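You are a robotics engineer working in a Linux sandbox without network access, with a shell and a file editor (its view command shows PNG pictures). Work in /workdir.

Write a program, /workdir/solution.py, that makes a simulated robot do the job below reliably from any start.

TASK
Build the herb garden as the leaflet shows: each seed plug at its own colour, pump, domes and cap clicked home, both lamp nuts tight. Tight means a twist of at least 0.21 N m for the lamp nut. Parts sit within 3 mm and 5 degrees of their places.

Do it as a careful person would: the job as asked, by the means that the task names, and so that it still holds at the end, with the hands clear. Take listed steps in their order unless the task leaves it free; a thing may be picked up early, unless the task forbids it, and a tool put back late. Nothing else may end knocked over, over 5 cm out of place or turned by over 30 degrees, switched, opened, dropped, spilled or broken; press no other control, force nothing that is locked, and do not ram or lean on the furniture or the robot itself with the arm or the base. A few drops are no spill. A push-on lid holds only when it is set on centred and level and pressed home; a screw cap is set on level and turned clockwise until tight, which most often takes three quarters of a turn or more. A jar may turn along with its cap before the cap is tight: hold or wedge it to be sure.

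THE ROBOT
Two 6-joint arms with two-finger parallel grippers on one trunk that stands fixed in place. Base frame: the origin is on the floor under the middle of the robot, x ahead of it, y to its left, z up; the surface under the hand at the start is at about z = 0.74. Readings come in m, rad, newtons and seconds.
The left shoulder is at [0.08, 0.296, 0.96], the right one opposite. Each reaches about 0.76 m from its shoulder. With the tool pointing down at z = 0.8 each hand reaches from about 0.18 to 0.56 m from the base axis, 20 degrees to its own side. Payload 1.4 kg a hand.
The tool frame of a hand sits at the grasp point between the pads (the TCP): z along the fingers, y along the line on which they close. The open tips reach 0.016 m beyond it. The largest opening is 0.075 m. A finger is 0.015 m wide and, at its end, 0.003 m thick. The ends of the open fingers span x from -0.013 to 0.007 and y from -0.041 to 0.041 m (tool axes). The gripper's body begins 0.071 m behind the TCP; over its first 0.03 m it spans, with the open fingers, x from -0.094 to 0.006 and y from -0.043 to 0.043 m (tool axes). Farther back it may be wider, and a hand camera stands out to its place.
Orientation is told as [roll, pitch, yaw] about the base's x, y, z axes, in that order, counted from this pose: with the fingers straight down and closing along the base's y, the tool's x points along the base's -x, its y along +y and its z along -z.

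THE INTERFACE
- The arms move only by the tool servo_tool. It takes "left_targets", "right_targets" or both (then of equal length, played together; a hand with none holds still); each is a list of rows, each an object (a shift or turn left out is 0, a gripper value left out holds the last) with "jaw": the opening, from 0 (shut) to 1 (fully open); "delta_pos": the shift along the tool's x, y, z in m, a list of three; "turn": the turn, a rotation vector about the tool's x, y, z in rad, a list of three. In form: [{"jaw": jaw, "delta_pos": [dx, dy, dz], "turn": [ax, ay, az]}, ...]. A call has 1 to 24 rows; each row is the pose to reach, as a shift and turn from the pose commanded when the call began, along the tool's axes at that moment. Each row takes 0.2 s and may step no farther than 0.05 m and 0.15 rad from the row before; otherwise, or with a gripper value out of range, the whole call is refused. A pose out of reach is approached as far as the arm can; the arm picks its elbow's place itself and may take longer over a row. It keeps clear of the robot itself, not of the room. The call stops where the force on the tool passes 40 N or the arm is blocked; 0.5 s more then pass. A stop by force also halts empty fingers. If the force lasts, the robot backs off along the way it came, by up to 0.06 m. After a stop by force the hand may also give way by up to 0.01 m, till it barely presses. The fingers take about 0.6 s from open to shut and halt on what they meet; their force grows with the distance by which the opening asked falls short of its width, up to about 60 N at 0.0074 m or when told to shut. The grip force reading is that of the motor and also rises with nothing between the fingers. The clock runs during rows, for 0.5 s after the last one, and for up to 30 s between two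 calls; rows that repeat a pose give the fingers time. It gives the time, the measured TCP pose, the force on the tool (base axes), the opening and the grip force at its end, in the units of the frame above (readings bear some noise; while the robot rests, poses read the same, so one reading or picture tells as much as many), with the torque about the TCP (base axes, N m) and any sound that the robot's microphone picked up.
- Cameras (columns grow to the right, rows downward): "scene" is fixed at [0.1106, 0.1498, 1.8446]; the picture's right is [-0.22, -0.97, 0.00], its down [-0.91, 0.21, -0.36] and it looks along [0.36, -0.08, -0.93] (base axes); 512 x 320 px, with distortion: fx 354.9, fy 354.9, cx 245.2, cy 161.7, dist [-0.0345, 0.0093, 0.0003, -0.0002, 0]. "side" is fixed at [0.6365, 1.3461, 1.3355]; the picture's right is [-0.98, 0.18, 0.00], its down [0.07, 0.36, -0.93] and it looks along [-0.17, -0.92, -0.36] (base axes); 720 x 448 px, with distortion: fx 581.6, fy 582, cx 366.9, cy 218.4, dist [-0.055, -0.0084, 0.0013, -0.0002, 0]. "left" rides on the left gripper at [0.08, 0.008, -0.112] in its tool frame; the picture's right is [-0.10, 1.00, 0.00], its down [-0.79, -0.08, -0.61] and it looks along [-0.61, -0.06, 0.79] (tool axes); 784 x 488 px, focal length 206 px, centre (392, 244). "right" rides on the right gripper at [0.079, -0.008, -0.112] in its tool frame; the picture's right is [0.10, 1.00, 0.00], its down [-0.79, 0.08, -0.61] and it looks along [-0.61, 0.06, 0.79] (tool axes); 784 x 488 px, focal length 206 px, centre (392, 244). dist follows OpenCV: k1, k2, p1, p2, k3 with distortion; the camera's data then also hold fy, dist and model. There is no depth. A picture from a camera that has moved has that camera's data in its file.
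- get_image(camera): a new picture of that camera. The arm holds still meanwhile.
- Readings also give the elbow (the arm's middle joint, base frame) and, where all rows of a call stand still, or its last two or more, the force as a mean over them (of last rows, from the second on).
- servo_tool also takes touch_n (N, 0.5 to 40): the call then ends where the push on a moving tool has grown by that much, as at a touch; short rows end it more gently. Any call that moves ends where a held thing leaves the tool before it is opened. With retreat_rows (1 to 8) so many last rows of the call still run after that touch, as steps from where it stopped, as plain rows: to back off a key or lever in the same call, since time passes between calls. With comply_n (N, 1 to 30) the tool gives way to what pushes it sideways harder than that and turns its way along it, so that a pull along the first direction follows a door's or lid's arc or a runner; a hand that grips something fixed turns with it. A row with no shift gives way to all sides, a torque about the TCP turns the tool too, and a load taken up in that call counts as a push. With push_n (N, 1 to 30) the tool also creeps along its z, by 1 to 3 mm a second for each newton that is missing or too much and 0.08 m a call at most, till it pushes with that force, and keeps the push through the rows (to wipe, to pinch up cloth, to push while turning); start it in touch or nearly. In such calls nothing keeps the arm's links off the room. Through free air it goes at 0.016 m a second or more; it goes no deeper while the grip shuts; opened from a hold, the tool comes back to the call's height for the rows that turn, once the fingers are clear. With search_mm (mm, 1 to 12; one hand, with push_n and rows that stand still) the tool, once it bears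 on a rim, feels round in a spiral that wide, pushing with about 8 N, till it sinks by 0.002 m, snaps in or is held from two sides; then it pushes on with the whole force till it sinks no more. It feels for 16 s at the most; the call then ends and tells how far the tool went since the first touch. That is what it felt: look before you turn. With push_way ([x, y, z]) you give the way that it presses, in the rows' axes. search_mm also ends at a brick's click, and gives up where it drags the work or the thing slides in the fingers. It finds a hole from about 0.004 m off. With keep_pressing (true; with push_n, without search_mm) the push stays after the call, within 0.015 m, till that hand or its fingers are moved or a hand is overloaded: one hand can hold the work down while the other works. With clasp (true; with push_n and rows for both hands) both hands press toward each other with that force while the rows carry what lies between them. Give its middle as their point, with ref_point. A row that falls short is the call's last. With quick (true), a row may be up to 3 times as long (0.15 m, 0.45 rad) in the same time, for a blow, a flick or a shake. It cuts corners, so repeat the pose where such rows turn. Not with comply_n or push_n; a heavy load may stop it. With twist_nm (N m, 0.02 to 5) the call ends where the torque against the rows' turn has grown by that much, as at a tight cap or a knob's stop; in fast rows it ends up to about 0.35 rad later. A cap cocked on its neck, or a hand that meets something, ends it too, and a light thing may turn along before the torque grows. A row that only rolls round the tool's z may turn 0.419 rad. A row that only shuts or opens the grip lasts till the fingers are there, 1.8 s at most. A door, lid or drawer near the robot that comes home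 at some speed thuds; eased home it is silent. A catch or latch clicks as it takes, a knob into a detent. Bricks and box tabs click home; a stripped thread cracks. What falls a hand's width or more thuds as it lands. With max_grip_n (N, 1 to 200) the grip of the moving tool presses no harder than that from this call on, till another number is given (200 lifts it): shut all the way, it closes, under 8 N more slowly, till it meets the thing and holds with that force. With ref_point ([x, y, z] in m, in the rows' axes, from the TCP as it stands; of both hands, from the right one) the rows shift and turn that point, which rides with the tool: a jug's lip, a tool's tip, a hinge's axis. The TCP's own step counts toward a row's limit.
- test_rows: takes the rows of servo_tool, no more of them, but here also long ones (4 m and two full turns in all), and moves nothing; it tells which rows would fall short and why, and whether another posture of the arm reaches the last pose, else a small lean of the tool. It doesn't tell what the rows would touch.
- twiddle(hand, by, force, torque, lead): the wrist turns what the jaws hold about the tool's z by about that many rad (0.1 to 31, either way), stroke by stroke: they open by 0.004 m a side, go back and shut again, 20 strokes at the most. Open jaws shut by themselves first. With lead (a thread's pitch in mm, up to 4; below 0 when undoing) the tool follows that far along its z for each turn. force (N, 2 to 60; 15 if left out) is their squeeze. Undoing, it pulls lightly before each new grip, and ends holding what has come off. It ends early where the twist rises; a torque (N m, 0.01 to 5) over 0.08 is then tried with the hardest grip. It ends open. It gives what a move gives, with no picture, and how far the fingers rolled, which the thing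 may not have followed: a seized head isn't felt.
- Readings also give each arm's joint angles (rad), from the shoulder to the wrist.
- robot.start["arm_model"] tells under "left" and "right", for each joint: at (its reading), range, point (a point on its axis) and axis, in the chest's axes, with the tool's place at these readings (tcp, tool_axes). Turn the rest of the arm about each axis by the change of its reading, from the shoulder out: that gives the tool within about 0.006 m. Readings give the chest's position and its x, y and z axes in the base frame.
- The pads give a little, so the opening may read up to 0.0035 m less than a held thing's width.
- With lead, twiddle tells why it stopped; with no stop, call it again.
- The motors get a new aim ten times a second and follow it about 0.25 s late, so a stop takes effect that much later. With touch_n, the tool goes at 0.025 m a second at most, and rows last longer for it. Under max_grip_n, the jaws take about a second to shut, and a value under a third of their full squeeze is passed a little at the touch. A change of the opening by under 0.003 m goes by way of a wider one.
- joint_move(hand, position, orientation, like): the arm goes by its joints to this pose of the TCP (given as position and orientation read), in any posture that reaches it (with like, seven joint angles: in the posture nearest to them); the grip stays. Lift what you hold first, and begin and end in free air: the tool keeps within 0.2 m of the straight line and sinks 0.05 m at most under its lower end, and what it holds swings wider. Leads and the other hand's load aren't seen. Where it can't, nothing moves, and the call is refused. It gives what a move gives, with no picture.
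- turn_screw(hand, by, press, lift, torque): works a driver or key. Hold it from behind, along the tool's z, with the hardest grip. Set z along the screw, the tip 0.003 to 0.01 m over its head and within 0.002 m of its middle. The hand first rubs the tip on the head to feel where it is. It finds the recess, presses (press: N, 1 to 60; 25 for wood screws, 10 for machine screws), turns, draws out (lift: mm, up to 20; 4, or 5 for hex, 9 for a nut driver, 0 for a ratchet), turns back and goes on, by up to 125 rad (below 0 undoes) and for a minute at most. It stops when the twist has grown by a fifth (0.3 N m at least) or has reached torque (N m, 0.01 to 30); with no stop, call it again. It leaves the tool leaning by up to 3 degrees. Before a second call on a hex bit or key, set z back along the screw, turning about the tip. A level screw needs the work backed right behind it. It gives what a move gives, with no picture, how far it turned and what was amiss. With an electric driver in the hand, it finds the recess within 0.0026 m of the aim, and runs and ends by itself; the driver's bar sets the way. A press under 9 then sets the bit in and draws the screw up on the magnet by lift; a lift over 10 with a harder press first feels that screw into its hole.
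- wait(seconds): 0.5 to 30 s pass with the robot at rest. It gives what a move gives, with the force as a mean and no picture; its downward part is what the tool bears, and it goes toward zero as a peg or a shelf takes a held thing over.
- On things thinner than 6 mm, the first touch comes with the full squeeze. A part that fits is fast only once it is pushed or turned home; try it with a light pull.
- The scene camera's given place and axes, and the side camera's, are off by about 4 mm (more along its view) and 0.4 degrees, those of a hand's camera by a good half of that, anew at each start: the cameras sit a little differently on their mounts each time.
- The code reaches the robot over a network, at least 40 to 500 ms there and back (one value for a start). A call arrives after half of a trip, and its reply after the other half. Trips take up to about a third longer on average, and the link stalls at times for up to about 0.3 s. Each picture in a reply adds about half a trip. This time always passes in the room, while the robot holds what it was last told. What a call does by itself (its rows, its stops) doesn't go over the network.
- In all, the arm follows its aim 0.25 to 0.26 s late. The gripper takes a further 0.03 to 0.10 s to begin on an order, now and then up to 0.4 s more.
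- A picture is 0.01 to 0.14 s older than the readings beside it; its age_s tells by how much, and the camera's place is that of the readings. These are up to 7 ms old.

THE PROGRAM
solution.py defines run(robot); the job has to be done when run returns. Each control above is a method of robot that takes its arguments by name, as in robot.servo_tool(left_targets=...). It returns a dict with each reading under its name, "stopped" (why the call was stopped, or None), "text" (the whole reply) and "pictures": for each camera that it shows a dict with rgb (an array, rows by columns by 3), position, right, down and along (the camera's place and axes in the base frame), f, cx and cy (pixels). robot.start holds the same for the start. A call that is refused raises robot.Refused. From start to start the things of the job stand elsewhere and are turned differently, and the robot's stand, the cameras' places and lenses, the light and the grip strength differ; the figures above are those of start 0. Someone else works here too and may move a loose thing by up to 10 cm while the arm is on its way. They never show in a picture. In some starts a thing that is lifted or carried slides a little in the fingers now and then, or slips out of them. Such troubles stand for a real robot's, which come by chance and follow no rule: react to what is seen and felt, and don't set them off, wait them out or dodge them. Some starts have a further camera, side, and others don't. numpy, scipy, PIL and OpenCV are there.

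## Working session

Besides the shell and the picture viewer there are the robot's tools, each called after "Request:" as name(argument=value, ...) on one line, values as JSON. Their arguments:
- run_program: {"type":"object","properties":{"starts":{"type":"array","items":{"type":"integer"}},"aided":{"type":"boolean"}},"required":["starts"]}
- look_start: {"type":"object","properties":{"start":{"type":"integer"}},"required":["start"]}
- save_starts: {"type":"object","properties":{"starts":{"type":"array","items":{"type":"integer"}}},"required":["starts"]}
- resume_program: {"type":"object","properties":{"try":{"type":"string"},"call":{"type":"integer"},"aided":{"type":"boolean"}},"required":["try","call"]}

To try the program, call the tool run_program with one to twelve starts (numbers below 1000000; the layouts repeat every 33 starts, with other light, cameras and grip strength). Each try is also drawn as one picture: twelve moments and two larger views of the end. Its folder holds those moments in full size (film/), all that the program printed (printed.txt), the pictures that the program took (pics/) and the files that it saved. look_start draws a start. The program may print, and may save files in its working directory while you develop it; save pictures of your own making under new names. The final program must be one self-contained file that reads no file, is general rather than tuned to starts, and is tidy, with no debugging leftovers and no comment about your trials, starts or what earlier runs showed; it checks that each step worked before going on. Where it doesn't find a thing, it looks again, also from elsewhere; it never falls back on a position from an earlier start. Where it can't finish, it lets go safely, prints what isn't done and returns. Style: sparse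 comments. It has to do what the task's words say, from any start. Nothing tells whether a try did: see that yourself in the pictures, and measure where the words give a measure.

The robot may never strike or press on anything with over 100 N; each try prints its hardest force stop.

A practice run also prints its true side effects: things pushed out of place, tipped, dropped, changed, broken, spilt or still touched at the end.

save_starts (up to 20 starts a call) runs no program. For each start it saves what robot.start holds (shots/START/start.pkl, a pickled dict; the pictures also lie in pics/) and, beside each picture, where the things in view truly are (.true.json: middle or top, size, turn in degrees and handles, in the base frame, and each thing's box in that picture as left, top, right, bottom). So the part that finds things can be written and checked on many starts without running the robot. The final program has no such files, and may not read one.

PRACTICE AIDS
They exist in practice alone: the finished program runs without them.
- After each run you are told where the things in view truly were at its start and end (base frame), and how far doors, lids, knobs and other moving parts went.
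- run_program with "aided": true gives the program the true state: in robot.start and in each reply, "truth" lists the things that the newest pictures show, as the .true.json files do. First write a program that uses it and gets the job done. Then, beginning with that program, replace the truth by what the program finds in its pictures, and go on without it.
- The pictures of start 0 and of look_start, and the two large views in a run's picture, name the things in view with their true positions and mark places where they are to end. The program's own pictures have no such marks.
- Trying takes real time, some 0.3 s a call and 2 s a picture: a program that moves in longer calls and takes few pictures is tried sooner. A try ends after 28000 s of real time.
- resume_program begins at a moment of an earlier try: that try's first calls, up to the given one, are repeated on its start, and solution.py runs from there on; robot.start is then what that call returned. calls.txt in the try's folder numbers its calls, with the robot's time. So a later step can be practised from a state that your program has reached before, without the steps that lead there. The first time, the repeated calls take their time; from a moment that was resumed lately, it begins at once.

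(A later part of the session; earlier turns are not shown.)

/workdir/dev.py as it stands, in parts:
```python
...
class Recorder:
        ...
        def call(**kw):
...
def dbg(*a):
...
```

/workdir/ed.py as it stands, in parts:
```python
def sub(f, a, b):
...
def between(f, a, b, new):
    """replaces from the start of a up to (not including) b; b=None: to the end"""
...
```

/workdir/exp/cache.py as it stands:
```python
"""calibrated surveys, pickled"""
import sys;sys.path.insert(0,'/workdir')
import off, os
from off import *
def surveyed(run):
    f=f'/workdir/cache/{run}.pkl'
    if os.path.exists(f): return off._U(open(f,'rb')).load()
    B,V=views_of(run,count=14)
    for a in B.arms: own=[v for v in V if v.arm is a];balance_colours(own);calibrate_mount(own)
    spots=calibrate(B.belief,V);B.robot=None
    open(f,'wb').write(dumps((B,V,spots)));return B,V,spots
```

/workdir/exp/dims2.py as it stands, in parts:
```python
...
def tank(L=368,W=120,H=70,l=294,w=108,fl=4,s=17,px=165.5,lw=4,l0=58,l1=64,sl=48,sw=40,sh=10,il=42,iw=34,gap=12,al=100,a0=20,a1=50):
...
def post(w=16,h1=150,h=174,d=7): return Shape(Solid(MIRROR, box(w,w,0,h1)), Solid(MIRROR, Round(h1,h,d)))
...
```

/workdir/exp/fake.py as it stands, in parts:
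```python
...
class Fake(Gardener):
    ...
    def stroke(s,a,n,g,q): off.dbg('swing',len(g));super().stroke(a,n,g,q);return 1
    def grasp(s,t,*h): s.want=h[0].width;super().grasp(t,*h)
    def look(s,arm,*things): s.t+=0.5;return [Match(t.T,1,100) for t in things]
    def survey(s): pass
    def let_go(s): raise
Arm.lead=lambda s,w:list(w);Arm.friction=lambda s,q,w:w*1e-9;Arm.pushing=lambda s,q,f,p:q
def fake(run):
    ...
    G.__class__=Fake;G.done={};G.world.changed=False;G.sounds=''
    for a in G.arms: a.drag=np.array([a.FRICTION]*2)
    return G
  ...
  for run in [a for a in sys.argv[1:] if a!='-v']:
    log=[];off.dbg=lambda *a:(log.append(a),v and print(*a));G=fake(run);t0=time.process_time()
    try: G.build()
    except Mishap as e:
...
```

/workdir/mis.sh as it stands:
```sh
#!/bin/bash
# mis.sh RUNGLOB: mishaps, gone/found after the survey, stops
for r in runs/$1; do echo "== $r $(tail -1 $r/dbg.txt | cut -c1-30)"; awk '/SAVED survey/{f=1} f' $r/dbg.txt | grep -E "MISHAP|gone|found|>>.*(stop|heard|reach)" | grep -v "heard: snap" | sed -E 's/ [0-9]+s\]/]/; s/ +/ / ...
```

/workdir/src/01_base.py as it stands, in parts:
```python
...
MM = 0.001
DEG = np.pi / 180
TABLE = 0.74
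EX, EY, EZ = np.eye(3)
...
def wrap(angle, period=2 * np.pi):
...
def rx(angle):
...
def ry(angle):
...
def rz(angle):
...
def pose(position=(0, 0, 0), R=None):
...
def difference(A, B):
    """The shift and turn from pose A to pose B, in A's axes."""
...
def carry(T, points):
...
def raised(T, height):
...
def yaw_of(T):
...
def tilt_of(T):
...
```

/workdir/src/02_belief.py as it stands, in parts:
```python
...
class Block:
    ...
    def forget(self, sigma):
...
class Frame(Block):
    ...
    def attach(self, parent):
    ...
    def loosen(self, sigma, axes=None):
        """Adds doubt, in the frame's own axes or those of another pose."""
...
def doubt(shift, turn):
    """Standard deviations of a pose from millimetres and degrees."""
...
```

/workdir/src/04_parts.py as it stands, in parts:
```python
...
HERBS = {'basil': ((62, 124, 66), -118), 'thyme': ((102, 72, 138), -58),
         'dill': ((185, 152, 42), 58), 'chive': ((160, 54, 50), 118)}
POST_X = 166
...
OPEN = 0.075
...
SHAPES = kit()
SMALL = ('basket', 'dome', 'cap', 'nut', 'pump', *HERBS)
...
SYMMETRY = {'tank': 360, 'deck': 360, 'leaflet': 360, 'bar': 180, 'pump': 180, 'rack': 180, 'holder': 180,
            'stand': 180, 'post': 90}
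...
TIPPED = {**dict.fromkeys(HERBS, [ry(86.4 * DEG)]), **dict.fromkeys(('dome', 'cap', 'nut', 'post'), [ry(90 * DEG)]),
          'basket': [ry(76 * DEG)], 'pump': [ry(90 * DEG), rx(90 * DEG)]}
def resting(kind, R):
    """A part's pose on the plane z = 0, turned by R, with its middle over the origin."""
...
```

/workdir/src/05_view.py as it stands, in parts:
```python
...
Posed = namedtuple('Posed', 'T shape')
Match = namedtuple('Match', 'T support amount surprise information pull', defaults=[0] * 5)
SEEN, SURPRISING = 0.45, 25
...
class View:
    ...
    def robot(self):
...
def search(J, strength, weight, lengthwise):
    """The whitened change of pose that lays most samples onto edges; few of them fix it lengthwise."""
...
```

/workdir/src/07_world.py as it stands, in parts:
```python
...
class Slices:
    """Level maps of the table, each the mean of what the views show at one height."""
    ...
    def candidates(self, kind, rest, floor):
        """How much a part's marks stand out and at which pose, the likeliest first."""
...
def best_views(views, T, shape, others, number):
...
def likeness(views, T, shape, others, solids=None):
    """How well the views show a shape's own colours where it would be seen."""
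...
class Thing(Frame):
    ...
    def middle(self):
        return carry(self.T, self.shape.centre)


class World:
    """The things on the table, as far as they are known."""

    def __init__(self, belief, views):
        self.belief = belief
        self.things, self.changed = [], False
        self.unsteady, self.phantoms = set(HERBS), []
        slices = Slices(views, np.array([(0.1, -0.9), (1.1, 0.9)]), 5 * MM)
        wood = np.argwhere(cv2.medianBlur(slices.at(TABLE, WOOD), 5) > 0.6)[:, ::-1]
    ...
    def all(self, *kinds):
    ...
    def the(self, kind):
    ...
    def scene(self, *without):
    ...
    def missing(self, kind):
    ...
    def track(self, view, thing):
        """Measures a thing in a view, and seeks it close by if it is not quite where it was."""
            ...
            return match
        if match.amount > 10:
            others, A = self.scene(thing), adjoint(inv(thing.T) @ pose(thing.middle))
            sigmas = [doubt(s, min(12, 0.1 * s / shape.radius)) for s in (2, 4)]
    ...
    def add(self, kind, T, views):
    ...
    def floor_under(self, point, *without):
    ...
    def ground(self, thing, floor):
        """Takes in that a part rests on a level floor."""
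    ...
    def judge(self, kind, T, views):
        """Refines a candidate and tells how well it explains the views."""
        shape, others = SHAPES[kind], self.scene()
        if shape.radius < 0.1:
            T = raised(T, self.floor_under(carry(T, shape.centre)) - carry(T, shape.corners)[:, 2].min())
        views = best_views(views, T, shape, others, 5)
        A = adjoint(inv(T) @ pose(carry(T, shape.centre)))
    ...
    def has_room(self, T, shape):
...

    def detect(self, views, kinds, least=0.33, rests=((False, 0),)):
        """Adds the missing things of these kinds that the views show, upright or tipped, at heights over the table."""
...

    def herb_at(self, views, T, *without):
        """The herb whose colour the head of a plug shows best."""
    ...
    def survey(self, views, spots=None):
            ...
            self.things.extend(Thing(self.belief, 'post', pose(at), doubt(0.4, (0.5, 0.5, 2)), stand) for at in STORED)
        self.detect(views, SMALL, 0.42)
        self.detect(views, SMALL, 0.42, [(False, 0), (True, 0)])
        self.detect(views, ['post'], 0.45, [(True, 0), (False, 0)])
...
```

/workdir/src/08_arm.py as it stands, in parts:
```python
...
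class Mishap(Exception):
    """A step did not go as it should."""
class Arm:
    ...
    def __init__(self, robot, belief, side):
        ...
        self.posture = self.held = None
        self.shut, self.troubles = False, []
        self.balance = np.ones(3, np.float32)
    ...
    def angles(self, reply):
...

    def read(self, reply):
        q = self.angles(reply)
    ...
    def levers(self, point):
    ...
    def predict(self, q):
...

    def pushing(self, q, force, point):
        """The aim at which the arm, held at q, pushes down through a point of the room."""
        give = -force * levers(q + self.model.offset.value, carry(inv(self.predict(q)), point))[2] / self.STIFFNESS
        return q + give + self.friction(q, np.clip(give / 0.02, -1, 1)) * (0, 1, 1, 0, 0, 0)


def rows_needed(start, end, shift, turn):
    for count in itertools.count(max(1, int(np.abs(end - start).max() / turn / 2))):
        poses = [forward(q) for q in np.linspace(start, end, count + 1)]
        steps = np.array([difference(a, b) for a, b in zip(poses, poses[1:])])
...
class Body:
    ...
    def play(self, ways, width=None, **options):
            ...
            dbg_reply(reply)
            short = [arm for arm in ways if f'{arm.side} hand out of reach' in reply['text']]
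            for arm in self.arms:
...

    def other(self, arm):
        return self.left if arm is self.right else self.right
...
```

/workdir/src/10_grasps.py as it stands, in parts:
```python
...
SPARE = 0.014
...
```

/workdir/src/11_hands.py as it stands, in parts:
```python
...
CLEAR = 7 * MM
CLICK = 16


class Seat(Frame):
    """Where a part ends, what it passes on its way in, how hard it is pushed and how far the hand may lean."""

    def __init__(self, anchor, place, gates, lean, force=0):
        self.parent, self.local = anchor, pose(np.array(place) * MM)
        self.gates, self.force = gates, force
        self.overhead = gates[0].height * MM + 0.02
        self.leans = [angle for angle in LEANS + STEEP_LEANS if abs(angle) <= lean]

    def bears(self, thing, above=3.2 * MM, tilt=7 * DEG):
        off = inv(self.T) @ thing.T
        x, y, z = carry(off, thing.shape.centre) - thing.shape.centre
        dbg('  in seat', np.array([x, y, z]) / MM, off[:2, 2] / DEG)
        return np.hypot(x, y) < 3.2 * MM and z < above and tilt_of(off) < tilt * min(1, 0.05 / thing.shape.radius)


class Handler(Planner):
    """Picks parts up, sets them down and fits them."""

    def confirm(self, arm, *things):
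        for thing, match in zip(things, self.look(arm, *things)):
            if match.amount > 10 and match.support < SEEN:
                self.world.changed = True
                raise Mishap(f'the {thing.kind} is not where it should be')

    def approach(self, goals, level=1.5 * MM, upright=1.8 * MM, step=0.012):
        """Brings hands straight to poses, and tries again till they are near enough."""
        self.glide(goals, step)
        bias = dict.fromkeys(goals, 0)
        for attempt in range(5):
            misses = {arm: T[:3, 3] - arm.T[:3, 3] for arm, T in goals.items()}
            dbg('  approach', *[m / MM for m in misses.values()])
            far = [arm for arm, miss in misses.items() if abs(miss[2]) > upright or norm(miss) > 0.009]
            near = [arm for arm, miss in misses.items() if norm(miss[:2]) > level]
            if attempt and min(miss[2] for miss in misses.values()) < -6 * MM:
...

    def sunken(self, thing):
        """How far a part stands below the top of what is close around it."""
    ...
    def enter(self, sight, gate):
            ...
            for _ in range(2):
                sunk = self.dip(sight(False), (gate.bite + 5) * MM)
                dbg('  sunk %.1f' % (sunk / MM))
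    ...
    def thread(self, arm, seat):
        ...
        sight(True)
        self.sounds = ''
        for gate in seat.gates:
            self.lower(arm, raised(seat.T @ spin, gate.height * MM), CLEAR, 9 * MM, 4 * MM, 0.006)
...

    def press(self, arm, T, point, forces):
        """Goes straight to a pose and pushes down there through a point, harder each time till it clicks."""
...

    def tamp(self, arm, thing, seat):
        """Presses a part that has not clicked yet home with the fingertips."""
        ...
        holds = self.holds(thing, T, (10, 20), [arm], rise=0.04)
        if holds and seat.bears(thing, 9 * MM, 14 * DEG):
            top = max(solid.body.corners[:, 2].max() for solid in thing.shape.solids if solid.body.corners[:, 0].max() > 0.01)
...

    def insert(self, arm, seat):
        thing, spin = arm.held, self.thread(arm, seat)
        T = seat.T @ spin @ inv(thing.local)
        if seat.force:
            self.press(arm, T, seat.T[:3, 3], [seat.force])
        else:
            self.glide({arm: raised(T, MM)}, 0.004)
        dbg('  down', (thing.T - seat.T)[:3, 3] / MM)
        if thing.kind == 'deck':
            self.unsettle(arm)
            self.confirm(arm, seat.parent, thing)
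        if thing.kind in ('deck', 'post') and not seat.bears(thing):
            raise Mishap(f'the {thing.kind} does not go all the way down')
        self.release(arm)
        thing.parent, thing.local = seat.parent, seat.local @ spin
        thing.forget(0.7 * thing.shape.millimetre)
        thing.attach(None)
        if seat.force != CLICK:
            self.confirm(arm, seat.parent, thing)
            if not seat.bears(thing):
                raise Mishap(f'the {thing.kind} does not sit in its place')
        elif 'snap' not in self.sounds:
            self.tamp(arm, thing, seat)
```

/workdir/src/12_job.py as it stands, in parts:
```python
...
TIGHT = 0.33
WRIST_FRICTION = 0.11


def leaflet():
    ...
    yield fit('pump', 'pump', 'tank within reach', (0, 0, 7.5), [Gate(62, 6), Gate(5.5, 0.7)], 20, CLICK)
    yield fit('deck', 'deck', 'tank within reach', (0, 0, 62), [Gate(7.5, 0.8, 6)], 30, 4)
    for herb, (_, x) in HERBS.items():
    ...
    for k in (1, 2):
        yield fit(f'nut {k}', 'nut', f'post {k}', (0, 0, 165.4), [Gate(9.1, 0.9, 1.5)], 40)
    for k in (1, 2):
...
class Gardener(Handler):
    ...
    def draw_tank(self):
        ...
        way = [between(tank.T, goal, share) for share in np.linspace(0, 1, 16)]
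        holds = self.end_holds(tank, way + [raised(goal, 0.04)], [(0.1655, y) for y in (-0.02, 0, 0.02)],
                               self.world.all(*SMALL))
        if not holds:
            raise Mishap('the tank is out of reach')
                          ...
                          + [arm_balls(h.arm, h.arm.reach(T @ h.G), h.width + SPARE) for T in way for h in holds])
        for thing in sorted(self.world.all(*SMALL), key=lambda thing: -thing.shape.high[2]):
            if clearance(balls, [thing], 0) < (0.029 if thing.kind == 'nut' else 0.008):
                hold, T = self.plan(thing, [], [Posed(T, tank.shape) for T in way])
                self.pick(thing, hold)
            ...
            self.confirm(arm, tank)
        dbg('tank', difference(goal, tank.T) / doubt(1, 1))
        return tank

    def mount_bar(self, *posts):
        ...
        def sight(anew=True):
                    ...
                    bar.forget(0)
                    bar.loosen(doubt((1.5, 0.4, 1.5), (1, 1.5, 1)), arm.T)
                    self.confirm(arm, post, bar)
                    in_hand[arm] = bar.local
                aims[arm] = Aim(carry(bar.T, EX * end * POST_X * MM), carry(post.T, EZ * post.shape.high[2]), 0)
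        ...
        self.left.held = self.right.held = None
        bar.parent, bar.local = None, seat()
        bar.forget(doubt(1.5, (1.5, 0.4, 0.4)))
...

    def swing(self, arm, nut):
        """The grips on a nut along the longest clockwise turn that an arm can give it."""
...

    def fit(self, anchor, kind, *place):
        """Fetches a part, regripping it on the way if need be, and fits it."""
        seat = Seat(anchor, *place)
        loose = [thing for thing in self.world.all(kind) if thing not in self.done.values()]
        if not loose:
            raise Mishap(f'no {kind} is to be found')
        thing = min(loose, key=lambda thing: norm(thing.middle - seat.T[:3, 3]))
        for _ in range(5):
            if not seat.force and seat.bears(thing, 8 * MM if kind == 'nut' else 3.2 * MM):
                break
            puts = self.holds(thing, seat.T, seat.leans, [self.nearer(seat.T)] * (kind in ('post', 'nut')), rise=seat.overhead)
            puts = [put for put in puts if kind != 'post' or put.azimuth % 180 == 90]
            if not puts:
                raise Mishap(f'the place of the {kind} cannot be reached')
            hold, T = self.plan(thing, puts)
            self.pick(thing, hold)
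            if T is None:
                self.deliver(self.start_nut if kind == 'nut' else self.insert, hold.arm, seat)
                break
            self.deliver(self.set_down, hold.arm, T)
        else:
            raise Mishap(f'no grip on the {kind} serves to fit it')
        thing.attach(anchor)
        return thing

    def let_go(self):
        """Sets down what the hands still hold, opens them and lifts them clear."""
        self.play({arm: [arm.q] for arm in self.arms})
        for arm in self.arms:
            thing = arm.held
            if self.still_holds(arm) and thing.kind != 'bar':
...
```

```bash
cd /workdir
cat > exp/sup.py <<'E'
import sys,glob,re,numpy as np,collections
D=collections.defaultdict(list)
for r in sorted(sum([glob.glob('/workdir/runs/'+g) for g in sys.argv[1:]],[])):
    L=open(r+'/dbg.txt').read().splitlines();st=None
    for l in L:
        m=re.search(r'\] pick (\w+)',l)
        if m: kind=m[1];st='hover';continue
        if 'gripped' in l and st: st='lifted'
        if 'look' in l and st in('hover','lifted'):
            m=re.search(kind.upper()+r' ([\d.]+)/(\d+)',l)
            if m: D[(kind if kind not in('basil','thyme','dill','chive') else 'plug',st)].append((float(m[1]),int(m[2]),r.split('start')[1]));st='x'
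for k in sorted(D):
    v=sorted(D[k]);print(k,len(v),'med %.2f amount %d'%(np.median([x[0] for x in v]),np.median([x[1] for x in v])),' '.join('%.2f/%d@%s'%x for x in v[:7]))
E
python exp/sup.py "022_*" "026_*"
```

```text
('basket', 'hover') 34 med 0.92 amount 102 0.27/26@152 0.28/28@152 0.33/29@152 0.37/27@152 0.87/91@68 0.89/100@186 0.89/105@190
('basket', 'lifted') 30 med 0.83 amount 90 0.00/0@68 0.29/90@68 0.32/96@68 0.32/97@68 0.32/97@68 0.71/102@190 0.73/83@190
('cap', 'hover') 23 med 0.94 amount 88 0.89/91@182 0.91/57@71 0.91/91@165 0.92/70@72 0.92/92@190 0.92/93@141 0.93/68@43
('cap', 'lifted') 23 med 0.88 amount 65 0.73/68@141 0.74/80@182 0.75/48@71 0.75/70@165 0.77/45@71 0.79/59@70 0.85/61@72
('deck', 'hover') 12 med 0.86 amount 307 0.02/289@72 0.73/302@190 0.80/233@190 0.85/334@68 0.86/328@186 0.86/328@72 0.86/329@72
('deck', 'lifted') 11 med 0.77 amount 295 0.27/322@72 0.73/251@182 0.73/271@71 0.76/294@186 0.77/295@72 0.77/296@190 0.77/298@68
('dome', 'hover') 28 med 0.95 amount 105 0.85/84@190 0.87/97@190 0.89/100@190 0.91/103@182 0.93/104@190 0.94/101@71 0.94/103@165
('dome', 'lifted') 28 med 0.94 amount 79 0.85/82@165 0.86/69@190 0.89/81@190 0.90/71@190 0.90/72@182 0.90/72@71 0.91/93@165
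('nut', 'hover') 44 med 0.92 amount 71 0.27/18@37 0.34/18@37 0.38/19@37 0.40/19@37 0.80/54@68 0.83/55@35 0.84/72@134
('nut', 'lifted') 40 med 0.93 amount 47 0.85/50@186 0.86/56@152 0.87/43@186 0.88/44@182 0.90/36@68 0.90/37@43 0.91/46@35
('plug', 'hover') 37 med 0.93 amount 88 0.72/91@165 0.74/141@165 0.77/107@190 0.81/88@141 0.82/88@165 0.87/90@71 0.88/86@43
('plug', 'lifted') 36 med 0.92 amount 83 0.75/82@165 0.78/84@190 0.78/96@71 0.79/89@165 0.80/85@141 0.80/85@165 0.84/81@70
('post', 'hover') 22 med 0.83 amount 108 0.00/87@35 0.39/87@35 0.41/85@35 0.53/98@43 0.55/99@43 0.61/126@43 0.64/128@43
('post', 'lifted') 19 med 0.89 amount 127 0.80/156@43 0.83/107@37 0.84/149@43 0.85/135@141 0.86/22@144 0.86/138@141 0.87/111@141
('pump', 'hover') 27 med 0.88 amount 82 0.01/81@144 0.04/79@68 0.52/106@173 0.59/78@173 0.71/63@173 0.77/62@173 0.78/85@35
('pump', 'lifted') 24 med 0.90 amount 68 0.47/62@173 0.59/64@173 0.83/67@134 0.84/69@190 0.86/71@173 0.87/62@165 0.87/69@173
```

```bash
cd /workdir && python steps.py "026_*"; ./mis.sh "026_start178" 12; for r in 178 165 182 190 186; do echo == $r; awk '/SAVED pump/{f=1} /SAVED deck/{f=0} f' runs/026_start$r/dbg.txt | grep -B1 -E "sunk|MISHAP|in seat|pressed" | grep -E "seen|sunk|MISHAP|in seat|pressed" | sed -E 's/ [0-9]+s\]/]/; s/ +/ /g; s/(\.[0-9])[0-9]+/\1/g; s/line up seen//' | awk '{printf "%s%s", ($2=="sunk"?" ":"\n"), ($2=="sunk"?$3:$0)}' | cut -c1-120 | head -12; echo; done
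```

```text
134 surv 24 tank 177**** post 77/9/1* post 50/10/1 lamp 31/6/1
141 surv 86 tank 139**** post 104/4/1* post 51/9/1 lamp 36/8/1
142 surv 35
144 surv 27 tank 202***** post 76/7/1* post 47/2/1 lamp 106/16/1
152 surv 26
165 surv 27 tank 178****** pump 39/5/2 deck 60/11/7 ba 30/4/1 ba 25/3/1 ba 26/2/1 ba 29/3/1 pl 25/3/2 pl 36/4/2 pl 63/3/2* pl 26/3/2 do 58/3/2* do 38/4/2 do 26/1/2 do 119/3/2* cap 39/2/1
173 surv 28 tank 300*****
178 surv 33
182 surv 32 tank 172**** pump 56/8/2 deck 270/99/17 ba 37/5/1 ba 27/3/1 ba 46/6/1 ba 31/2/1 pl 38/3/2 pl 43/4/2 pl 34/5/2 pl 31/4/2 do 68/7/2* do 70/1/2* do 84/16/4* do 37/4/2 cap 56/5/1
186 surv 100 tank 656****** pump 67/13/3 deck 80/20/3 ba 80/4/1 ba 33/3/1 ba 29/1/1 ba 31/2/1 pl 44/2/2 pl 34/2/2
190 surv 27 tank 207**** pump 48/10/3 deck 342/86/31** ba 28/2/1 ba 24/3/1 ba 33/3/1 ba 30/2/1 pl 41/7/2 pl 37/5/2 pl 31/4/2 pl 34/5/2 do 62/3/2* do 64/4/2* do 44/5/2 do 133/16/8** cap 37/3/1
== runs/026_start178 [162 294s] cpu 42.653861149
[40] MISHAP tank within reach a pose is out of reach
[64] MISHAP tank within reach the dill cannot be gripped where it is
[88] MISHAP tank within reach the dill cannot be gripped where it is
[112] MISHAP tank within reach the dill cannot be gripped where it is
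[136] MISHAP tank within reach the dill cannot be gripped where it is
[160] MISHAP tank within reach the dill cannot be gripped where it is
== 178

== 165

[164]  [ 0.2 -0.3 ] turn 0.0 tilt [0.2 0.3] height 9.6 1.9 3.4
[174]  [ 0.4 -0.0] turn 0.0 tilt [1.3 0.6] height 3.3 3.3 4.0
[178]  [0.3 0.0 ] turn 0.0 tilt [2.1 0.6] height 2.5 4.1 4.1
[188]  [-0.5 0.0] turn 0.0 tilt [1.5 0.5 ] height 2.7 6.3
[190] pressed 4 [ 2.0 -0.6 0.5 0.6 -0.0 0.1] 
[192] in seat [-1.8 -0.8 -0.1] [-0.0 0.4]
[195] in seat [-0.7 -0.7 0.0] [-0.2 0.0 ]

== 182

[162]  [-0.5 0.5] turn 0.0 tilt [0.4 1.9] height 15.6 3.4 2.3
[177]  [-0.2 -0.1 ] turn 0.1 tilt [-0.2 1.7] height 16.6 2.9 3.4
[201]  [-0.3 -0.1] turn -0.1 tilt [-0.5 0.7] height 7.2 0.6 -0.2
[218]  [-0.1 -0.3] turn 0.1 tilt [0.0 2.1 ] height 27.7 3.5 4.2
[230]  [ 0.4 -0.5 ] turn 0.0 tilt [-0.8 0.6] height 4.1 -0.4 0.2
[239]  [0.0 0.1] turn -0.0 tilt [-0.2 0.5] height 9.7 2.9 2.9
[257]  [0.9 0.2] turn 0.0 tilt [-0.1 0.2] height 6.8 5.3 5.9
[275]  [ 0.7 -0.6] turn -0.0 tilt [-0.1 0.6] height 6.5 5.3 4.3
[298]  [0.5 0.0] turn 0.0 tilt [0.1 0.8] height 2.8 7.3
[300] pressed 4 [-1.7 -2.4 2.0 0.2 0.0 0.2] 
[302] in seat [ 1.3 -0.5 0.1] [-0.1 0.1]

== 190

[212] MISHAP in hand the tank is not where it should be
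[230]  [-0.3 0.9] turn 0.0 tilt [0.1 1.1] height 8.6 5.6 5.7
[246]  [0.0 0.8 ] turn -0.0 tilt [-0.5 0.4] height 4.7 0.5 0.5
[258]  [-0.5 0.0] turn 0.0 tilt [-0.3 0.4] height 3.8 0.6 0.7
[264]  [ 0.1 -0.2] turn -0.1 tilt [-0.6 0.4] height 3.0 -0.1 0.0
[271]  [0.3 0.5] turn -0.0 tilt [-0.3 0.3] height 2.3 0.6 0.6
[285]  [ 0.1 -0.3] turn -0.1 tilt [-0.2 0.4] height 4.5 3.4 3.5
[301]  [-0.3 -1.1] turn 0.0 tilt [-1.2 0.6] height 2.2 0.0 1.9
[310]  [0.1 0.0] turn -0.0 tilt [-1.0 0.7] height 3.8 3.5 3.6
[318]  [-0.3 -0.1] turn 0.0 tilt [-1.0 0.9] height 4.3 4.0 4.0
[330]  [0.4 0.4] turn 0.0 tilt [-1.0 0.5] height 4.6 0.3 0.3

== 186

[476]  [-0.4 -0.2 ] turn -0.0 tilt [-0.0 1.1] height 7.8 -0.2 -0.1
[485]  [ 0.0 -0.2] turn 0.1 tilt [0.3 1.0] height 5.3 6.3
[487] pressed 4 [ 1.0 0.0 -0.4 -0.0 0.3 0.0] 
[489] in seat [ 0.1 -0.8 0.5] [-0.0 -0.1]
[492] in seat [-0.0 -0.6 0.1 ] [-0.2 -0.2]
```

```bash
cd /workdir && git status 2>/dev/null | head -3; cp -r src /tmp/src_2050; cat ed.py; cat devpickle.py; python - <<'E'
from ed import *
# ---- arm: resync after stops, force vectors
sub('08',"self.shut, self.troubles = False, []","self.shut, self.adrift, self.troubles = False, False, []")
between('08',"    def pushing(","\n\ndef rows_needed",'''    def pushing(self, q, force, point):
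        """The aim at which the arm, held at q, pushes through a point of the room."""
        give = force @ levers(q + self.model.offset.value, carry(inv(self.predict(q)), point))[:3] / self.STIFFNESS
        return q + give + self.friction(q, np.clip(give / 0.02, -1, 1)) * (0, 1, 1, 0, 0, 0)
''')
between('08',"            short = [arm for arm in ways if","    def other(",'''            halted = [arm for arm in self.arms if reply['stopped'] or f'{arm.side} hand out of reach' in reply['text']]
            for arm in self.arms:
                arm.adrift |= arm in halted
                if arm in halted or arm in ways:
                    arm.told(arm.angles(reply) if arm in halted else part[arm][-1])
                arm.read(reply)
            for arm in self.arms:
                if arm.adrift:
                    self.stand_still(arm, reply)
            if halted:
                return False
        return True

    def stand_still(self, arm, reply):
        """After a stop an arm's commanded pose is not quite known; this makes it the one that the arm reads."""
        with contextlib.suppress(self.robot.Refused):
            rested = self.robot.joint_move(hand=arm.side, position=reply[arm.side + '_position'],
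                                           orientation=reply[arm.side + '_orientation'],
                                           like=reply[arm.side + '_joint angles'])
            arm.told(arm.angles(reply))
            arm.read(rested)
            arm.adrift = bool(rested['stopped'])
            dbg('    resynced', arm.side, rested['stopped'])

''')
sub('08',"    def read(self, reply):","""    def told(self, q):
        self.command, self.aim = q, q - self.bearing(q)

    def read(self, reply):""")
E
sed -n 150,200p src/08_arm.py
```

```text
def sub(f, a, b):
    import glob
    f = glob.glob(f'/workdir/src/{f}*')[0] if f[0].isdigit() else f
    s = open(f).read(); assert s.count(a) == 1, (f, a, s.count(a)); open(f, 'w').write(s.replace(a, b))
def between(f, a, b, new):
    """replaces from the start of a up to (not including) b; b=None: to the end"""
    import glob
    f = glob.glob(f'/workdir/src/{f}*')[0] if f[0].isdigit() else f
    s = open(f).read(); assert s.count(a) == 1, (f, a, s.count(a)); i = s.index(a); j = s.index(b, i + 1) if b else len(s)
    open(f, 'w').write(s[:i] + new + s[j:])
Belief.__getstate__ = lambda s: dict(s.__dict__, blocks=dict(s.blocks))
Belief.__setstate__ = lambda s, d: s.__dict__.update(d, blocks=weakref.WeakValueDictionary(d['blocks']))
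import io
class _P(pickle.Pickler):
    def persistent_id(s, o):
        if isinstance(o, type) and globals().get(o.__name__) is o and o.__module__ in (__name__, 'builtins') : return ('c', o.__name__)
        if isinstance(o, Shape):
            for k, v in SHAPES.items():
                if v is o: return ('s', k)
class _U(pickle.Unpickler):
    def persistent_load(s, p): return globals()[p[1]] if p[0] == 'c' else SHAPES[p[1]]
def dumps(o): f = io.BytesIO(); _P(f).dump(o); return f.getvalue()
def load_state(run, name, robot=None):
    G = _U(open(f'/workdir/runs/{run}/state_{name}.pkl', 'rb')).load(); G.robot = robot; return G
        jaw = {} if width is None else {'jaw': float(np.clip(width / OPEN, 0, 1))}
        ways = {arm: [q + arm.bearing(q) for q in way] for arm, way in ways.items()}
        for arm in ways if jaw else ():
            arm.shut = width == 0
        rows, pace = [np.array([arm.command for arm in ways])], 3 if options.get('quick') else 1
        for k in range(max(map(len, ways.values()))):
            aims = np.clip([way[min(k, len(way) - 1)] for way in ways.values()], JOINT_LOW - 0.03, JOINT_HIGH + 0.03)
            count = max(rows_needed(a, b, 0.049 * pace, 0.148 * pace) for a, b in zip(rows[-1], aims))
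            rows.extend(np.linspace(rows[-1], aims, count + 1)[1:])
        for first in range(1, len(rows), 24):
            part = dict(zip(ways, np.swapaxes(rows[first:first + 24], 0, 1)))
            for arm, aims in part.items():
                steps = [difference(forward(arm.command), forward(q)).round(7).tolist() for q in aims]
                options[arm.side + '_targets'] = [dict(delta_pos=step[:3], turn=step[3:], **jaw) for step in steps]
            reply = self.robot.servo_tool(**options)
            self.sounds += reply['text'].partition('heard:')[2]
            dbg_reply(reply)
            halted = [arm for arm in self.arms if reply['stopped'] or f'{arm.side} hand out of reach' in reply['text']]
            for arm in self.arms:
                arm.adrift |= arm in halted
                if arm in halted or arm in ways:
                    arm.told(arm.angles(reply) if arm in halted else part[arm][-1])
                arm.read(reply)
            for arm in self.arms:
                if arm.adrift:
                    self.stand_still(arm, reply)
            if halted:
                return False
        return True

    def stand_still(self, arm, reply):
        """After a stop an arm's commanded pose is not quite known; this makes it the one that the arm reads."""
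        with contextlib.suppress(self.robot.Refused):
            rested = self.robot.joint_move(hand=arm.side, position=reply[arm.side + '_position'],
                                           orientation=reply[arm.side + '_orientation'],
                                           like=reply[arm.side + '_joint angles'])
            arm.told(arm.angles(reply))
            arm.read(rested)
            arm.adrift = bool(rested['stopped'])
            dbg('    resynced', arm.side, rested['stopped'])

    def other(self, arm):
        return self.left if arm is self.right else self.right

    def picture(self, arm):
        return View(arm, self.other(arm), self.robot.get_image(camera=arm.side)['pictures'][arm.side])
```

```bash
cd /workdir && python - <<'E'
from ed import *
# ---- world
sub('07','''        return carry(self.T, self.shape.centre)

''','''        return carry(self.T, self.shape.centre)

    def denied(self, match, least=SEEN):
        """Whether a view that ought to show it does not."""
        return match.amount > 10 + 1000 * self.shape.radius ** 2 and match.support < least

''')
sub('07',"        self.unsteady, self.phantoms = set(HERBS), []\n","        self.lost, self.misgivings, self.expected = set(), [], None\n")
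sub('07',"        if match.amount > 10:\n            others, A","        if thing.parent in self.things:\n            self.track(view, thing.parent)\n        elif thing.denied(match, 1):\n            others, A")
sub('07','''        if shape.radius < 0.1:
            T = raised(T, self.floor_under(carry(T, shape.centre)) - carry(T, shape.corners)[:, 2].min())
''','')
between('07',"    def detect(","    def herb_at",'''    def distrust(self, thing, factor):
        self.misgivings.append((thing.kind, thing.T, factor))

    def trust(self, kind, T):
        """Less than 1 where such a thing was believed to be, but did not prove to be so."""
        return np.prod([factor for other, P, factor in self.misgivings
                        if other == kind and norm((P - T)[:3, 3]) < 0.015 and abs(tilt_of(P) - tilt_of(T)) < 0.5])

    def detect(self, views, kinds, least=0.33, tipped=(), heights=(0,)):
        """Adds the missing things of these kinds that the views show at heights over the table."""
        screens = [Posed(t.T, t.shape) for t in self.all('tank', 'leaflet')]
        judged = []
        for kind, height in itertools.product(filter(self.missing, kinds), heights):
            shape, wanted = SHAPES[kind], self.missing(kind)
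            slices = Slices(views, self.bounds + [[-0.05], [0.03]], (5 if shape.radius > 0.14 else 2.5) * MM, screens * (height == 0))
            for R in [np.eye(3)] + TIPPED.get(kind, []) * (kind in tipped):
                free = (c for c in slices.candidates(kind, resting(kind, R), TABLE + height) if self.has_room(c[1], shape))
                sure = 0
                for contrast, T in itertools.islice(free, wanted + (4 if kind in SMALL else 12)):
                    if shape.radius < 0.1:
                        T = raised(T, self.floor_under(carry(T, shape.centre)) - TABLE - height)
                    score, T = self.judge(kind, T, views)
                    score *= 3 * contrast if kind == 'rack' else self.trust(kind, T)
                    judged.append((score, T, kind, height))
                    sure += score > 0.52
                    if sure == wanted:
                        break
        for score, T, kind, height in sorted(judged, key=lambda entry: -entry[0]):
            shape = SHAPES[kind]
            if score > least and self.missing(kind) and self.has_room(T, shape):
                if kind == 'tank':
                    T = T @ pose(R=rz(np.pi * (T[0, 1] < 0)))
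                    T = T @ pose(R=rz(np.pi * (likeness(views, T, shape, [], shape.solids[-1:]) < 0.2)))
                thing = self.add(kind, T, views)
                self.ground(thing, TABLE + height if shape.radius > 0.1 else self.floor_under(thing.middle, thing))
                dbg('found', kind, T[:3, 3], '%.2f' % score, round(tilt_of(T) / DEG))

''')
between('07',"        self.detect(views, SMALL, 0.42)\n",None,'''        self.detect(views, SMALL, 0.42, self.lost)
        self.detect(views, SMALL, 0.42, {*self.lost, *HERBS})
        self.detect(views, ['post'], 0.45, self.lost)
        self.detect(views, ['post', 'deck'], 0.4, self.lost, [0.069])
        self.detect(views, SMALL, 0.27, {*self.lost, *HERBS}, (0, 0.012, 0.07))

    def lose(self, thing):
        self.things, self.changed = [other for other in self.things if other is not thing], True
        self.lost.add(thing.kind)

    def review(self, views):
        """Checks that the things are still where they were, and seeks those that are not."""
        for thing in self.all('tank', 'deck', 'bar', 'post', *SMALL):
            if thing.parent not in self.things:
                best = best_views(views, thing.T, thing.shape, self.scene(thing), 3)
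                matches = [match for match in (self.track(view, thing) for view in best) if thing.denied(match, 1)]
                gone = matches and np.median([match.support for match in matches]) < SEEN
                doubtful = thing.kind in SMALL and self.trust(thing.kind, thing.T) < 1
                if (gone or doubtful) and not any(other.parent is thing for other in self.things):
                    dbg('gone', thing.kind)
                    self.lose(thing)
        if self.expected and self.missing(self.expected.kind):
            score, T = self.judge(self.expected.kind, self.expected.T, views)
            dbg('in its seat?', score)
            if score > 0.45:
                self.add(self.expected.kind, T, views)
        self.survey(views)
        self.changed = False
''')
# ---- hands
between('11',"class Seat(Frame):","    def approach(",'''class Seat(Frame):
    """Where a part ends, what it passes on its way in, how far the hand may lean and how hard it pushes."""

    def __init__(self, anchor, kind, place, gates, lean, force=0):
        self.parent, self.local = anchor, pose(np.array(place) * MM)
        self.kind, self.gates, self.force = kind, gates, force
        self.overhead = gates[0].height * MM + 0.02
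        self.leans = [angle for angle in LEANS + STEEP_LEANS if abs(angle) <= lean]

    def bears(self, thing, above=3.2 * MM, tilt=7 * DEG):
        off = inv(self.T) @ thing.T
        x, y, z = carry(off, thing.shape.centre) - thing.shape.centre
        turned = thing.kind in SYMMETRY and abs(wrap(yaw_of(off), SYMMETRY[thing.kind] * DEG)) > tilt
        dbg('  in seat', np.array([x, y, z]) / MM, off[:2, 2] / DEG)
        return np.hypot(x, y) < 3.2 * MM and z < above and tilt_of(off) < tilt * min(1, 0.05 / thing.shape.radius) and not turned

    def take(self, thing):
        """Ties a part to the seat, with the little play that it has there."""
        off = inv(self.T) @ thing.T
        shift = np.clip(off[:3, 3], -0.6 * MM, 0.6 * MM) * (1, 1, 0)
        thing.parent, thing.local = self.parent, self.local @ pose(shift, rz(yaw_of(off)))
        sway = 1 if thing.kind == 'post' else 0.2
        thing.forget(thing.shape.millimetre * (0.4, 0.4, 0.15, sway, sway, 0.4))


class Handler(Planner):
    """Picks parts up, sets them down and fits them."""

    def confirm(self, arm, *things):
        for thing, match in zip(things, self.look(arm, *things)):
            if thing.denied(match):
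                raise Mishap(f'the {thing.kind} is not where it should be')

''')
between('11',"    def grasp(","    def sunken(",'''    def opening(self, thing, hold):
        """The opening that keeps the fingers midway between a part and its neighbours."""
        q, things, spare = hold.arm.solve(thing.T @ hold.G), self.obstacles(thing), SPARE
        while spare < 0.025 and clearance(arm_balls(hold.arm, q, hold.width + 2 * spare), things, 0) > MM:
            spare += 3 * MM
        return min(hold.width + spare, OPEN)

    def grasp(self, thing, *holds):
        """Closes one hand or both on a part."""
        def goals(rise):
            return {hold.arm: raised(thing.T @ hold.G, rise) for hold in holds}

        world, rise, width = self.world, hover_height(thing.kind), holds[0].width
        arms, opening = list(goals(0)), min(self.opening(thing, hold) for hold in holds)
        self.go({arm: arm.solve(T) for arm, T in goals(rise).items()}, opening)
        thing.loosen(doubt((0.5, 0.5, 0), 0), np.eye(4))
        for arm in arms:
            match, = self.look(arm, thing)
            if thing.denied(match, 0.66 if thing.kind in SMALL and world.trust(thing.kind, thing.T) == 1 else SEEN):
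                world.distrust(thing, max(0.5, match.support / 0.7))
                raise Mishap(f'the {thing.kind} is not where it was seen')
        if max(norm((T - arm.T)[:2, 3]) for arm, T in goals(rise).items()) > 4.5 * MM:
            self.approach(goals(rise), 4.5 * MM, 6 * MM)
        self.approach(goals(0), *(3 * MM, 3 * MM) * (len(holds) > 1))
        self.jaws(arms, 0, max_grip_n=GRIPS[thing.kind].force)
        dbg('gripped', thing.kind, [(arm.width - width) / MM for arm in arms], 'spare %.0f' % ((opening - width) / MM))
        if any(abs(arm.width - width + MM) > 4 * MM for arm in arms):
            self.jaws(arms, opening)
            world.distrust(thing, 0.9)
            raise Mishap(f'the fingers did not close on the {thing.kind}')

''')
sub('11',"sunk = self.dip(sight(False), (gate.bite + 5) * MM)","sunk = self.dip(sight(False), 7.5 * MM)")
sub('11',"        self.sounds = ''\n","")
between('11',"    def press(","    def tamp(",'''    def nest(self, arm, seat):
        """Lays the deck in with one corner first, slides that into the tank's corner and then lets the rest down."""
        def tilted(inset, height, along, across):
            R = ry(toward[0] * along * DEG) @ rx(-toward[1] * across * DEG)
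            return seat.T @ corner @ pose((EZ * height - toward * inset) * MM, R) @ inv(deck.local @ corner)

        deck, inset = arm.held, np.array([7, 3.7, 0])
        toward = np.array([arm.sign * np.sign(seat.T[1, 0]), -np.sign(seat.T[0, 1]), 0])
        corner = pose(toward * (deck.shape.high + MM))
        self.go({arm: arm.solve(tilted(inset, 30, 2.5, 5))})
        for height in (16, 2.5):
            self.unsettle(arm)
            self.confirm(arm, seat.parent, deck)
            self.approach({arm: tilted(inset, height, 2.5, 5)}, 3.5 * MM, 2 * MM, 0.005)
            dbg('  corner', (inv(seat.T @ corner) @ deck.T @ corner)[:3, 3] * (toward + EZ) / MM, deck.T[2, :2] / DEG)
        stages = [(0.5, 2.5, 2.5, 5), (0, 2.5, 2.5, 5), (0, 2.5, 2.5, 5), (0, 2.5, 2.5, 5), (0, 2.5, 2.5, 5), (0, 2, 2, 5),
                  (0, 2, 1.5, 5), (0, 1.5, 1, 5), (0, 1.5, 0.5, 5), (0, 1, 0, 5), (0, 1, 0, 5), (0, 0.5, 0, 3.5),
                  (0, 0, 0, 2), (0, 0, 0, 1), (0, 0, 0, 0), (0, 0, 0, 0)]
        way = [arm.solve(tilted(inset * share, *stage)) for share, *stage in stages]
        nudge, neck = 2 * seat.T[:3, :3] @ toward, seat.T[:3, 3]
        aims = [aim + min(k / 3, 1) * (arm.pushing(q, nudge, neck) - q) for k, (q, aim) in enumerate(zip(way, arm.lead(way)))]
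        self.play({arm: aims + [arm.pushing(way[-1], nudge - 3 * EZ, neck)] * 3 + way[-1:] * 2})
        dbg('  nested', difference(seat.T, deck.T) / doubt(1, 1))
        seat.parent.loosen(doubt((1, 1, 0), (0, 0, 0.3)))

    def press(self, arm, T, point, forces):
        """Goes straight to a pose and pushes down there through a point, harder each time till it clicks."""
        for force in forces:
            way = arm.line(T, 0.004)
            pushes = [arm.pushing(way[-1], -force * share * EZ, point) for share in (0.25, 0.5, 0.75, 1, 1, 1, 1, 0.6, 0.2)]
            self.play({arm: arm.lead(way) + pushes + way[-1:]})
            dbg('  pressed', force, difference(T, arm.T) / doubt(1, 1), self.sounds.strip())
            if 'snap' in self.sounds:
                break
        self.world.the('tank').loosen(doubt((0.7, 0.7, 0), (0, 0, 0.2)))

''')
between('11',"    def insert(",None,'''    def insert(self, arm, seat):
        """Brings a held part all the way into its seat and lets go of it."""
        thing, spin = arm.held, np.eye(4)
        if thing.kind == 'deck':
            self.nest(arm, seat)
        else:
            spin = self.thread(arm, seat)
            T = seat.T @ spin @ inv(thing.local)
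            if seat.force:
                self.press(arm, T, seat.T[:3, 3], [seat.force])
            else:
                self.glide({arm: raised(T, MM)}, 0.004)
        dbg('  down', (thing.T - seat.T)[:3, 3] / MM)
        if thing.kind == 'deck':
            self.unsettle(arm)
            self.confirm(arm, seat.parent, thing)
        if thing.kind in ('deck', 'post') and not seat.bears(thing):
            raise Mishap(f'the {thing.kind} does not go all the way down')
        self.release(arm)
        thing.parent, thing.local = seat.parent, seat.local @ spin
        thing.forget(0.7 * thing.shape.millimetre)
        thing.attach(None)

    def secure(self, arm, thing, seat):
        """Checks a part that lies in its seat, and presses it home if it still has to click."""
        if seat.force != CLICK:
            self.confirm(arm, seat.parent, thing)
            if not seat.bears(thing):
                raise Mishap(f'the {thing.kind} does not sit in its place')
        elif 'snap' not in self.sounds:
            self.tamp(arm, thing, seat)
        seat.take(thing)
''')
E
```

```text
(no output)
```

```bash
cd /workdir && python - <<'E'
from ed import *
sub('11',"corner = pose(toward * (deck.shape.high + MM))","corner = pose(toward * deck.shape.high)")
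sub('12',"[Gate(7.5, 0.8, 6)], 30, 4)","[Gate(20, 0.8)], 30)")
sub('12',"(0, 0, 165.4), [Gate(9.1, 0.9, 1.5)], 40)","(0, 0, 171), [Gate(3.5, 0.9, -2)], 40)")
# tank clearing
sub('12','''        holds = self.end_holds(tank, way + [raised(goal, 0.04)], [(0.1655, y) for y in (-0.02, 0, 0.02)],
                               self.world.all(*SMALL))
''','''        movable = [thing for thing in self.world.all(*SMALL)
                   if clearance(shape_balls(thing.T, thing.shape), [tank], 0) > 0.01 or self.any_holds(thing, thing.T)]
        holds = self.end_holds(tank, way + [raised(goal, 0.04)], [(0.1655, y) for y in (-0.025, 0, 0.025)], movable)
''')
sub('12','''        for thing in sorted(self.world.all(*SMALL), key=lambda thing: -thing.shape.high[2]):
            if clearance(balls, [thing], 0) < (0.029 if thing.kind == 'nut' else 0.008):
''','''        for thing in sorted(movable, key=lambda thing: -thing.shape.high[2]):
            room = clearance(shape_balls(goal, tank.shape), [thing], 0)
            if clearance(balls, [thing], 0) < 0.008 or room < (0.029 if thing.kind == 'nut' else 0.015):
''')
sub('12','''        dbg('tank', difference(goal, tank.T) / doubt(1, 1))
''','''        self.world.changed |= len(movable) < len(self.world.all(*SMALL))
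        dbg('tank', difference(goal, tank.T) / doubt(1, 1))
''')
# bar
sub('12','''                    bar.loosen(doubt((1.5, 0.4, 1.5), (1, 1.5, 1)), arm.T)
''','''                    bar.loosen(doubt((1.5, 0.4, 1.5), (1, 1.5, 1)), arm.T)
                    post.loosen(SWAY)
''')
between('12',"        bar.parent, bar.local = None, seat()","    def swing(",'''        bar.parent, bar.local = posts[0].parent, inv(posts[0].parent.T) @ seat()
        bar.forget(doubt((0.8, 0.8, 0.15), (0.5, 0.05, 0.25)))
        self.jaws(self.arms, holds[0].width + SPARE)
        self.rise(self.arms, 0.035)
        for arm in self.arms:
            self.look(arm, bar)
        dbg('bar', difference(seat(), bar.T) / doubt(1, 1))
        return bar

    def gap_under(self, arm, nut):
        """Looks how high a nut on its stud stands over the bar."""
        bar = self.world.the('bar')
        bar.loosen(doubt((0.5, 0.5, 0), (0.2, 0, 0.2)))
        nut.parent.loosen(SWAY)
        nut.loosen(doubt((0.2, 0.2, 0.8), 0))
        self.confirm(arm, bar, nut)
        x, y, z = (inv(bar.T) @ nut.T)[:3, 3]
        dbg('  nut at', np.array([abs(x) - POST_X * MM, y, z - BAR_THICKNESS]) / MM, 'tilt', (inv(bar.T) @ nut.T)[:2, 2] / DEG)
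        return z - BAR_THICKNESS

    def start_nut(self, arm, seat):
        """Sets a nut on its stud, turns it into the thread and tries it with a light pull."""
        nut, bar = arm.held, self.world.the('bar')
        self.thread(arm, seat)
        axis, way = pose(nut.T[:3, 3]), [arm.q]
        for k in range(1, 20):
            T = raised(axis @ pose(R=rz(-0.1 * k)) @ inv(axis) @ arm.T, -2 * MM)
            if arm.reach(raised(T, 0.02), 0.04) is None or arm.reach(T) is None:
                break
            way.append(arm.solve(T))
        self.play({arm: arm.lead(way + way[-1:])})
        down = arm.T
        dbg('  first stroke', len(way), arm.twist, (nut.T - seat.T)[:3, 3] / MM)
        self.play({arm: arm.lead(arm.line(raised(down, CLEAR), 0.002))})
        covariance = np.diag(doubt((1.5, 1.5, 3), (1, 1, 0.4)) ** 2)
        seen = fit([self.picture(arm)], raised(bar.T, 2 * MM), bar.shape, covariance, self.world.scene(bar))
        gap = (inv(seen.T) @ nut.T)[2, 3] - BAR_THICKNESS
        dbg('  pulled', (arm.T - down)[:3, 3] / MM, 'gap %.1f' % (gap / MM), seen.support, difference(bar.T, seen.T) / doubt(1, 1))
        if gap > 11 * MM or not self.still_holds(arm):
            raise Mishap('the nut has not caught its thread')
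        self.press(arm, down, axis[:3, 3], [6])
        self.release(arm)

''')
between('12',"    def fit(self, anchor","    def let_go(",'''    def fit(self, anchor, kind, *place):
        """Fetches a part, regripping it on the way if need be, and fits it."""
        seat = self.world.expected = Seat(anchor, kind, *place)
        loose = [thing for thing in self.world.all(kind) if thing not in self.done.values()]
        if not loose:
            raise Mishap(f'no {kind} is to be found')
        thing = min(loose, key=lambda thing: norm(thing.middle - seat.T[:3, 3]) / self.world.trust(kind, thing.T) ** 3)
        for _ in range(5):
            puts = self.holds(thing, seat.T, seat.leans, [self.nearer(seat.T)] * (kind in ('post', 'nut')), rise=seat.overhead)
            puts = [put for put in puts if kind != 'post' or put.azimuth % 180 == 90]
            if not puts:
                raise Mishap(f'the place of the {kind} cannot be reached')
            if seat.bears(thing, *NEARLY * (seat.force == CLICK)) and self.world.trust(kind, thing.T) == 1:
                arm = puts[0].arm
                self.go({arm: arm.solve(raised(seat.T @ puts[0].G, hover_height(kind)))}, puts[0].width + SPARE)
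                break
            hold, T = self.plan(thing, puts)
            arm = hold.arm
            self.pick(thing, hold)
            if T is None:
                self.deliver(self.start_nut if kind == 'nut' else self.insert, arm, seat)
                break
            self.deliver(self.set_down, arm, T)
        else:
            raise Mishap(f'no grip on the {kind} serves to fit it')
        self.secure(arm, thing, seat)
        self.world.expected, self.sounds = None, ''
        return thing

''')
sub('12',"WRIST_FRICTION = 0.11\n","WRIST_FRICTION = 0.11\nSWAY = doubt(0, (0.2, 0.2, 0))\n")
sub('11',"CLICK = 16\n","CLICK = 16\nNEARLY = (9 * MM, 14 * DEG)\n")
sub('11',"seat.bears(thing, 9 * MM, 14 * DEG)","seat.bears(thing, *NEARLY)")
sub('11',"""        if 'snap' not in self.sounds:
            raise Mishap(f'the {thing.kind} did not""","""        if 'snap' not in self.sounds:
            self.world.distrust(thing, 0.9)
            raise Mishap(f'the {thing.kind} did not""")
sub('exp/fake.py',"    for a in G.arms: a.drag=np.array([a.FRICTION]*2)","    G.world.lost,G.world.misgivings,G.world.expected=set(),[],None\n    for a in G.arms: a.drag=np.array([a.FRICTION]*2);a.adrift=False")
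sub('exp/fake.py',"    def survey(s): pass","    def survey(s): pass\n    def resurvey(s,*a): s.world.changed=False;off.dbg('swing','RESURVEY')\n    def picture(s,a): pass")
sub('exp/fake.py',"    log=[];off.dbg=lambda *a:(log.append(a),v and print(*a));G=fake(run);t0=time.process_time()\n","    log=[];off.dbg=lambda *a:(log.append(a),v and print(*a));off.fit=fit;G=fake(run);t0=time.process_time();off.fit=lambda v,T,*a:Match(raised(T,0.005),1)\n")
E
ls cache/w* | wc -l; cat exp/surveys.txt | tr '\n' ' '; timeout 200 python exp/fake.py 026_start178 026_start186
```

```text
45
012_start10 012_start4 013_start0 013_start1 013_start21 013_start3 013_start8 022_start35 022_start41 022_start71 022_start72 024_start106 024_start108 024_start110 024_start111 024_start112 024_start113 024_start114 024_start115 024_start116 024_start117 024_start118 024_start119 025_start121 025_start122 025_start123 025_start124 025_start125 025_start126 025_start127 025_start128 025_start129 025_start130 025_start131 026_start134 026_start141 026_start142 026_start144 026_start152 026_start165 026_start173 026_start178 026_start182 026_start186 026_start190 MISHAP the cap cannot be gripped where it is ['build:370', 'build:362', 'draw_tank:96', 'plan:112']
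026_start178 sim 67 cpu 2 [ 0.43 -0.01] [10, 10] basil:r10 v dill:r40 v T-2 pump:l10 v
MISHAP no dill is to be found ['build:370', 'build:362', 'fit:301']
026_start186 sim 333 cpu 5 [ 0.44 -0.  ] [20, 10] pump:l10 v cap:l10 v nut:l10 v nut:r10 v pump:l10 deck:l10 T-4 basket:l30 basket:l10 basket:l20 basket:l30 basil:r30 thyme:r30
```

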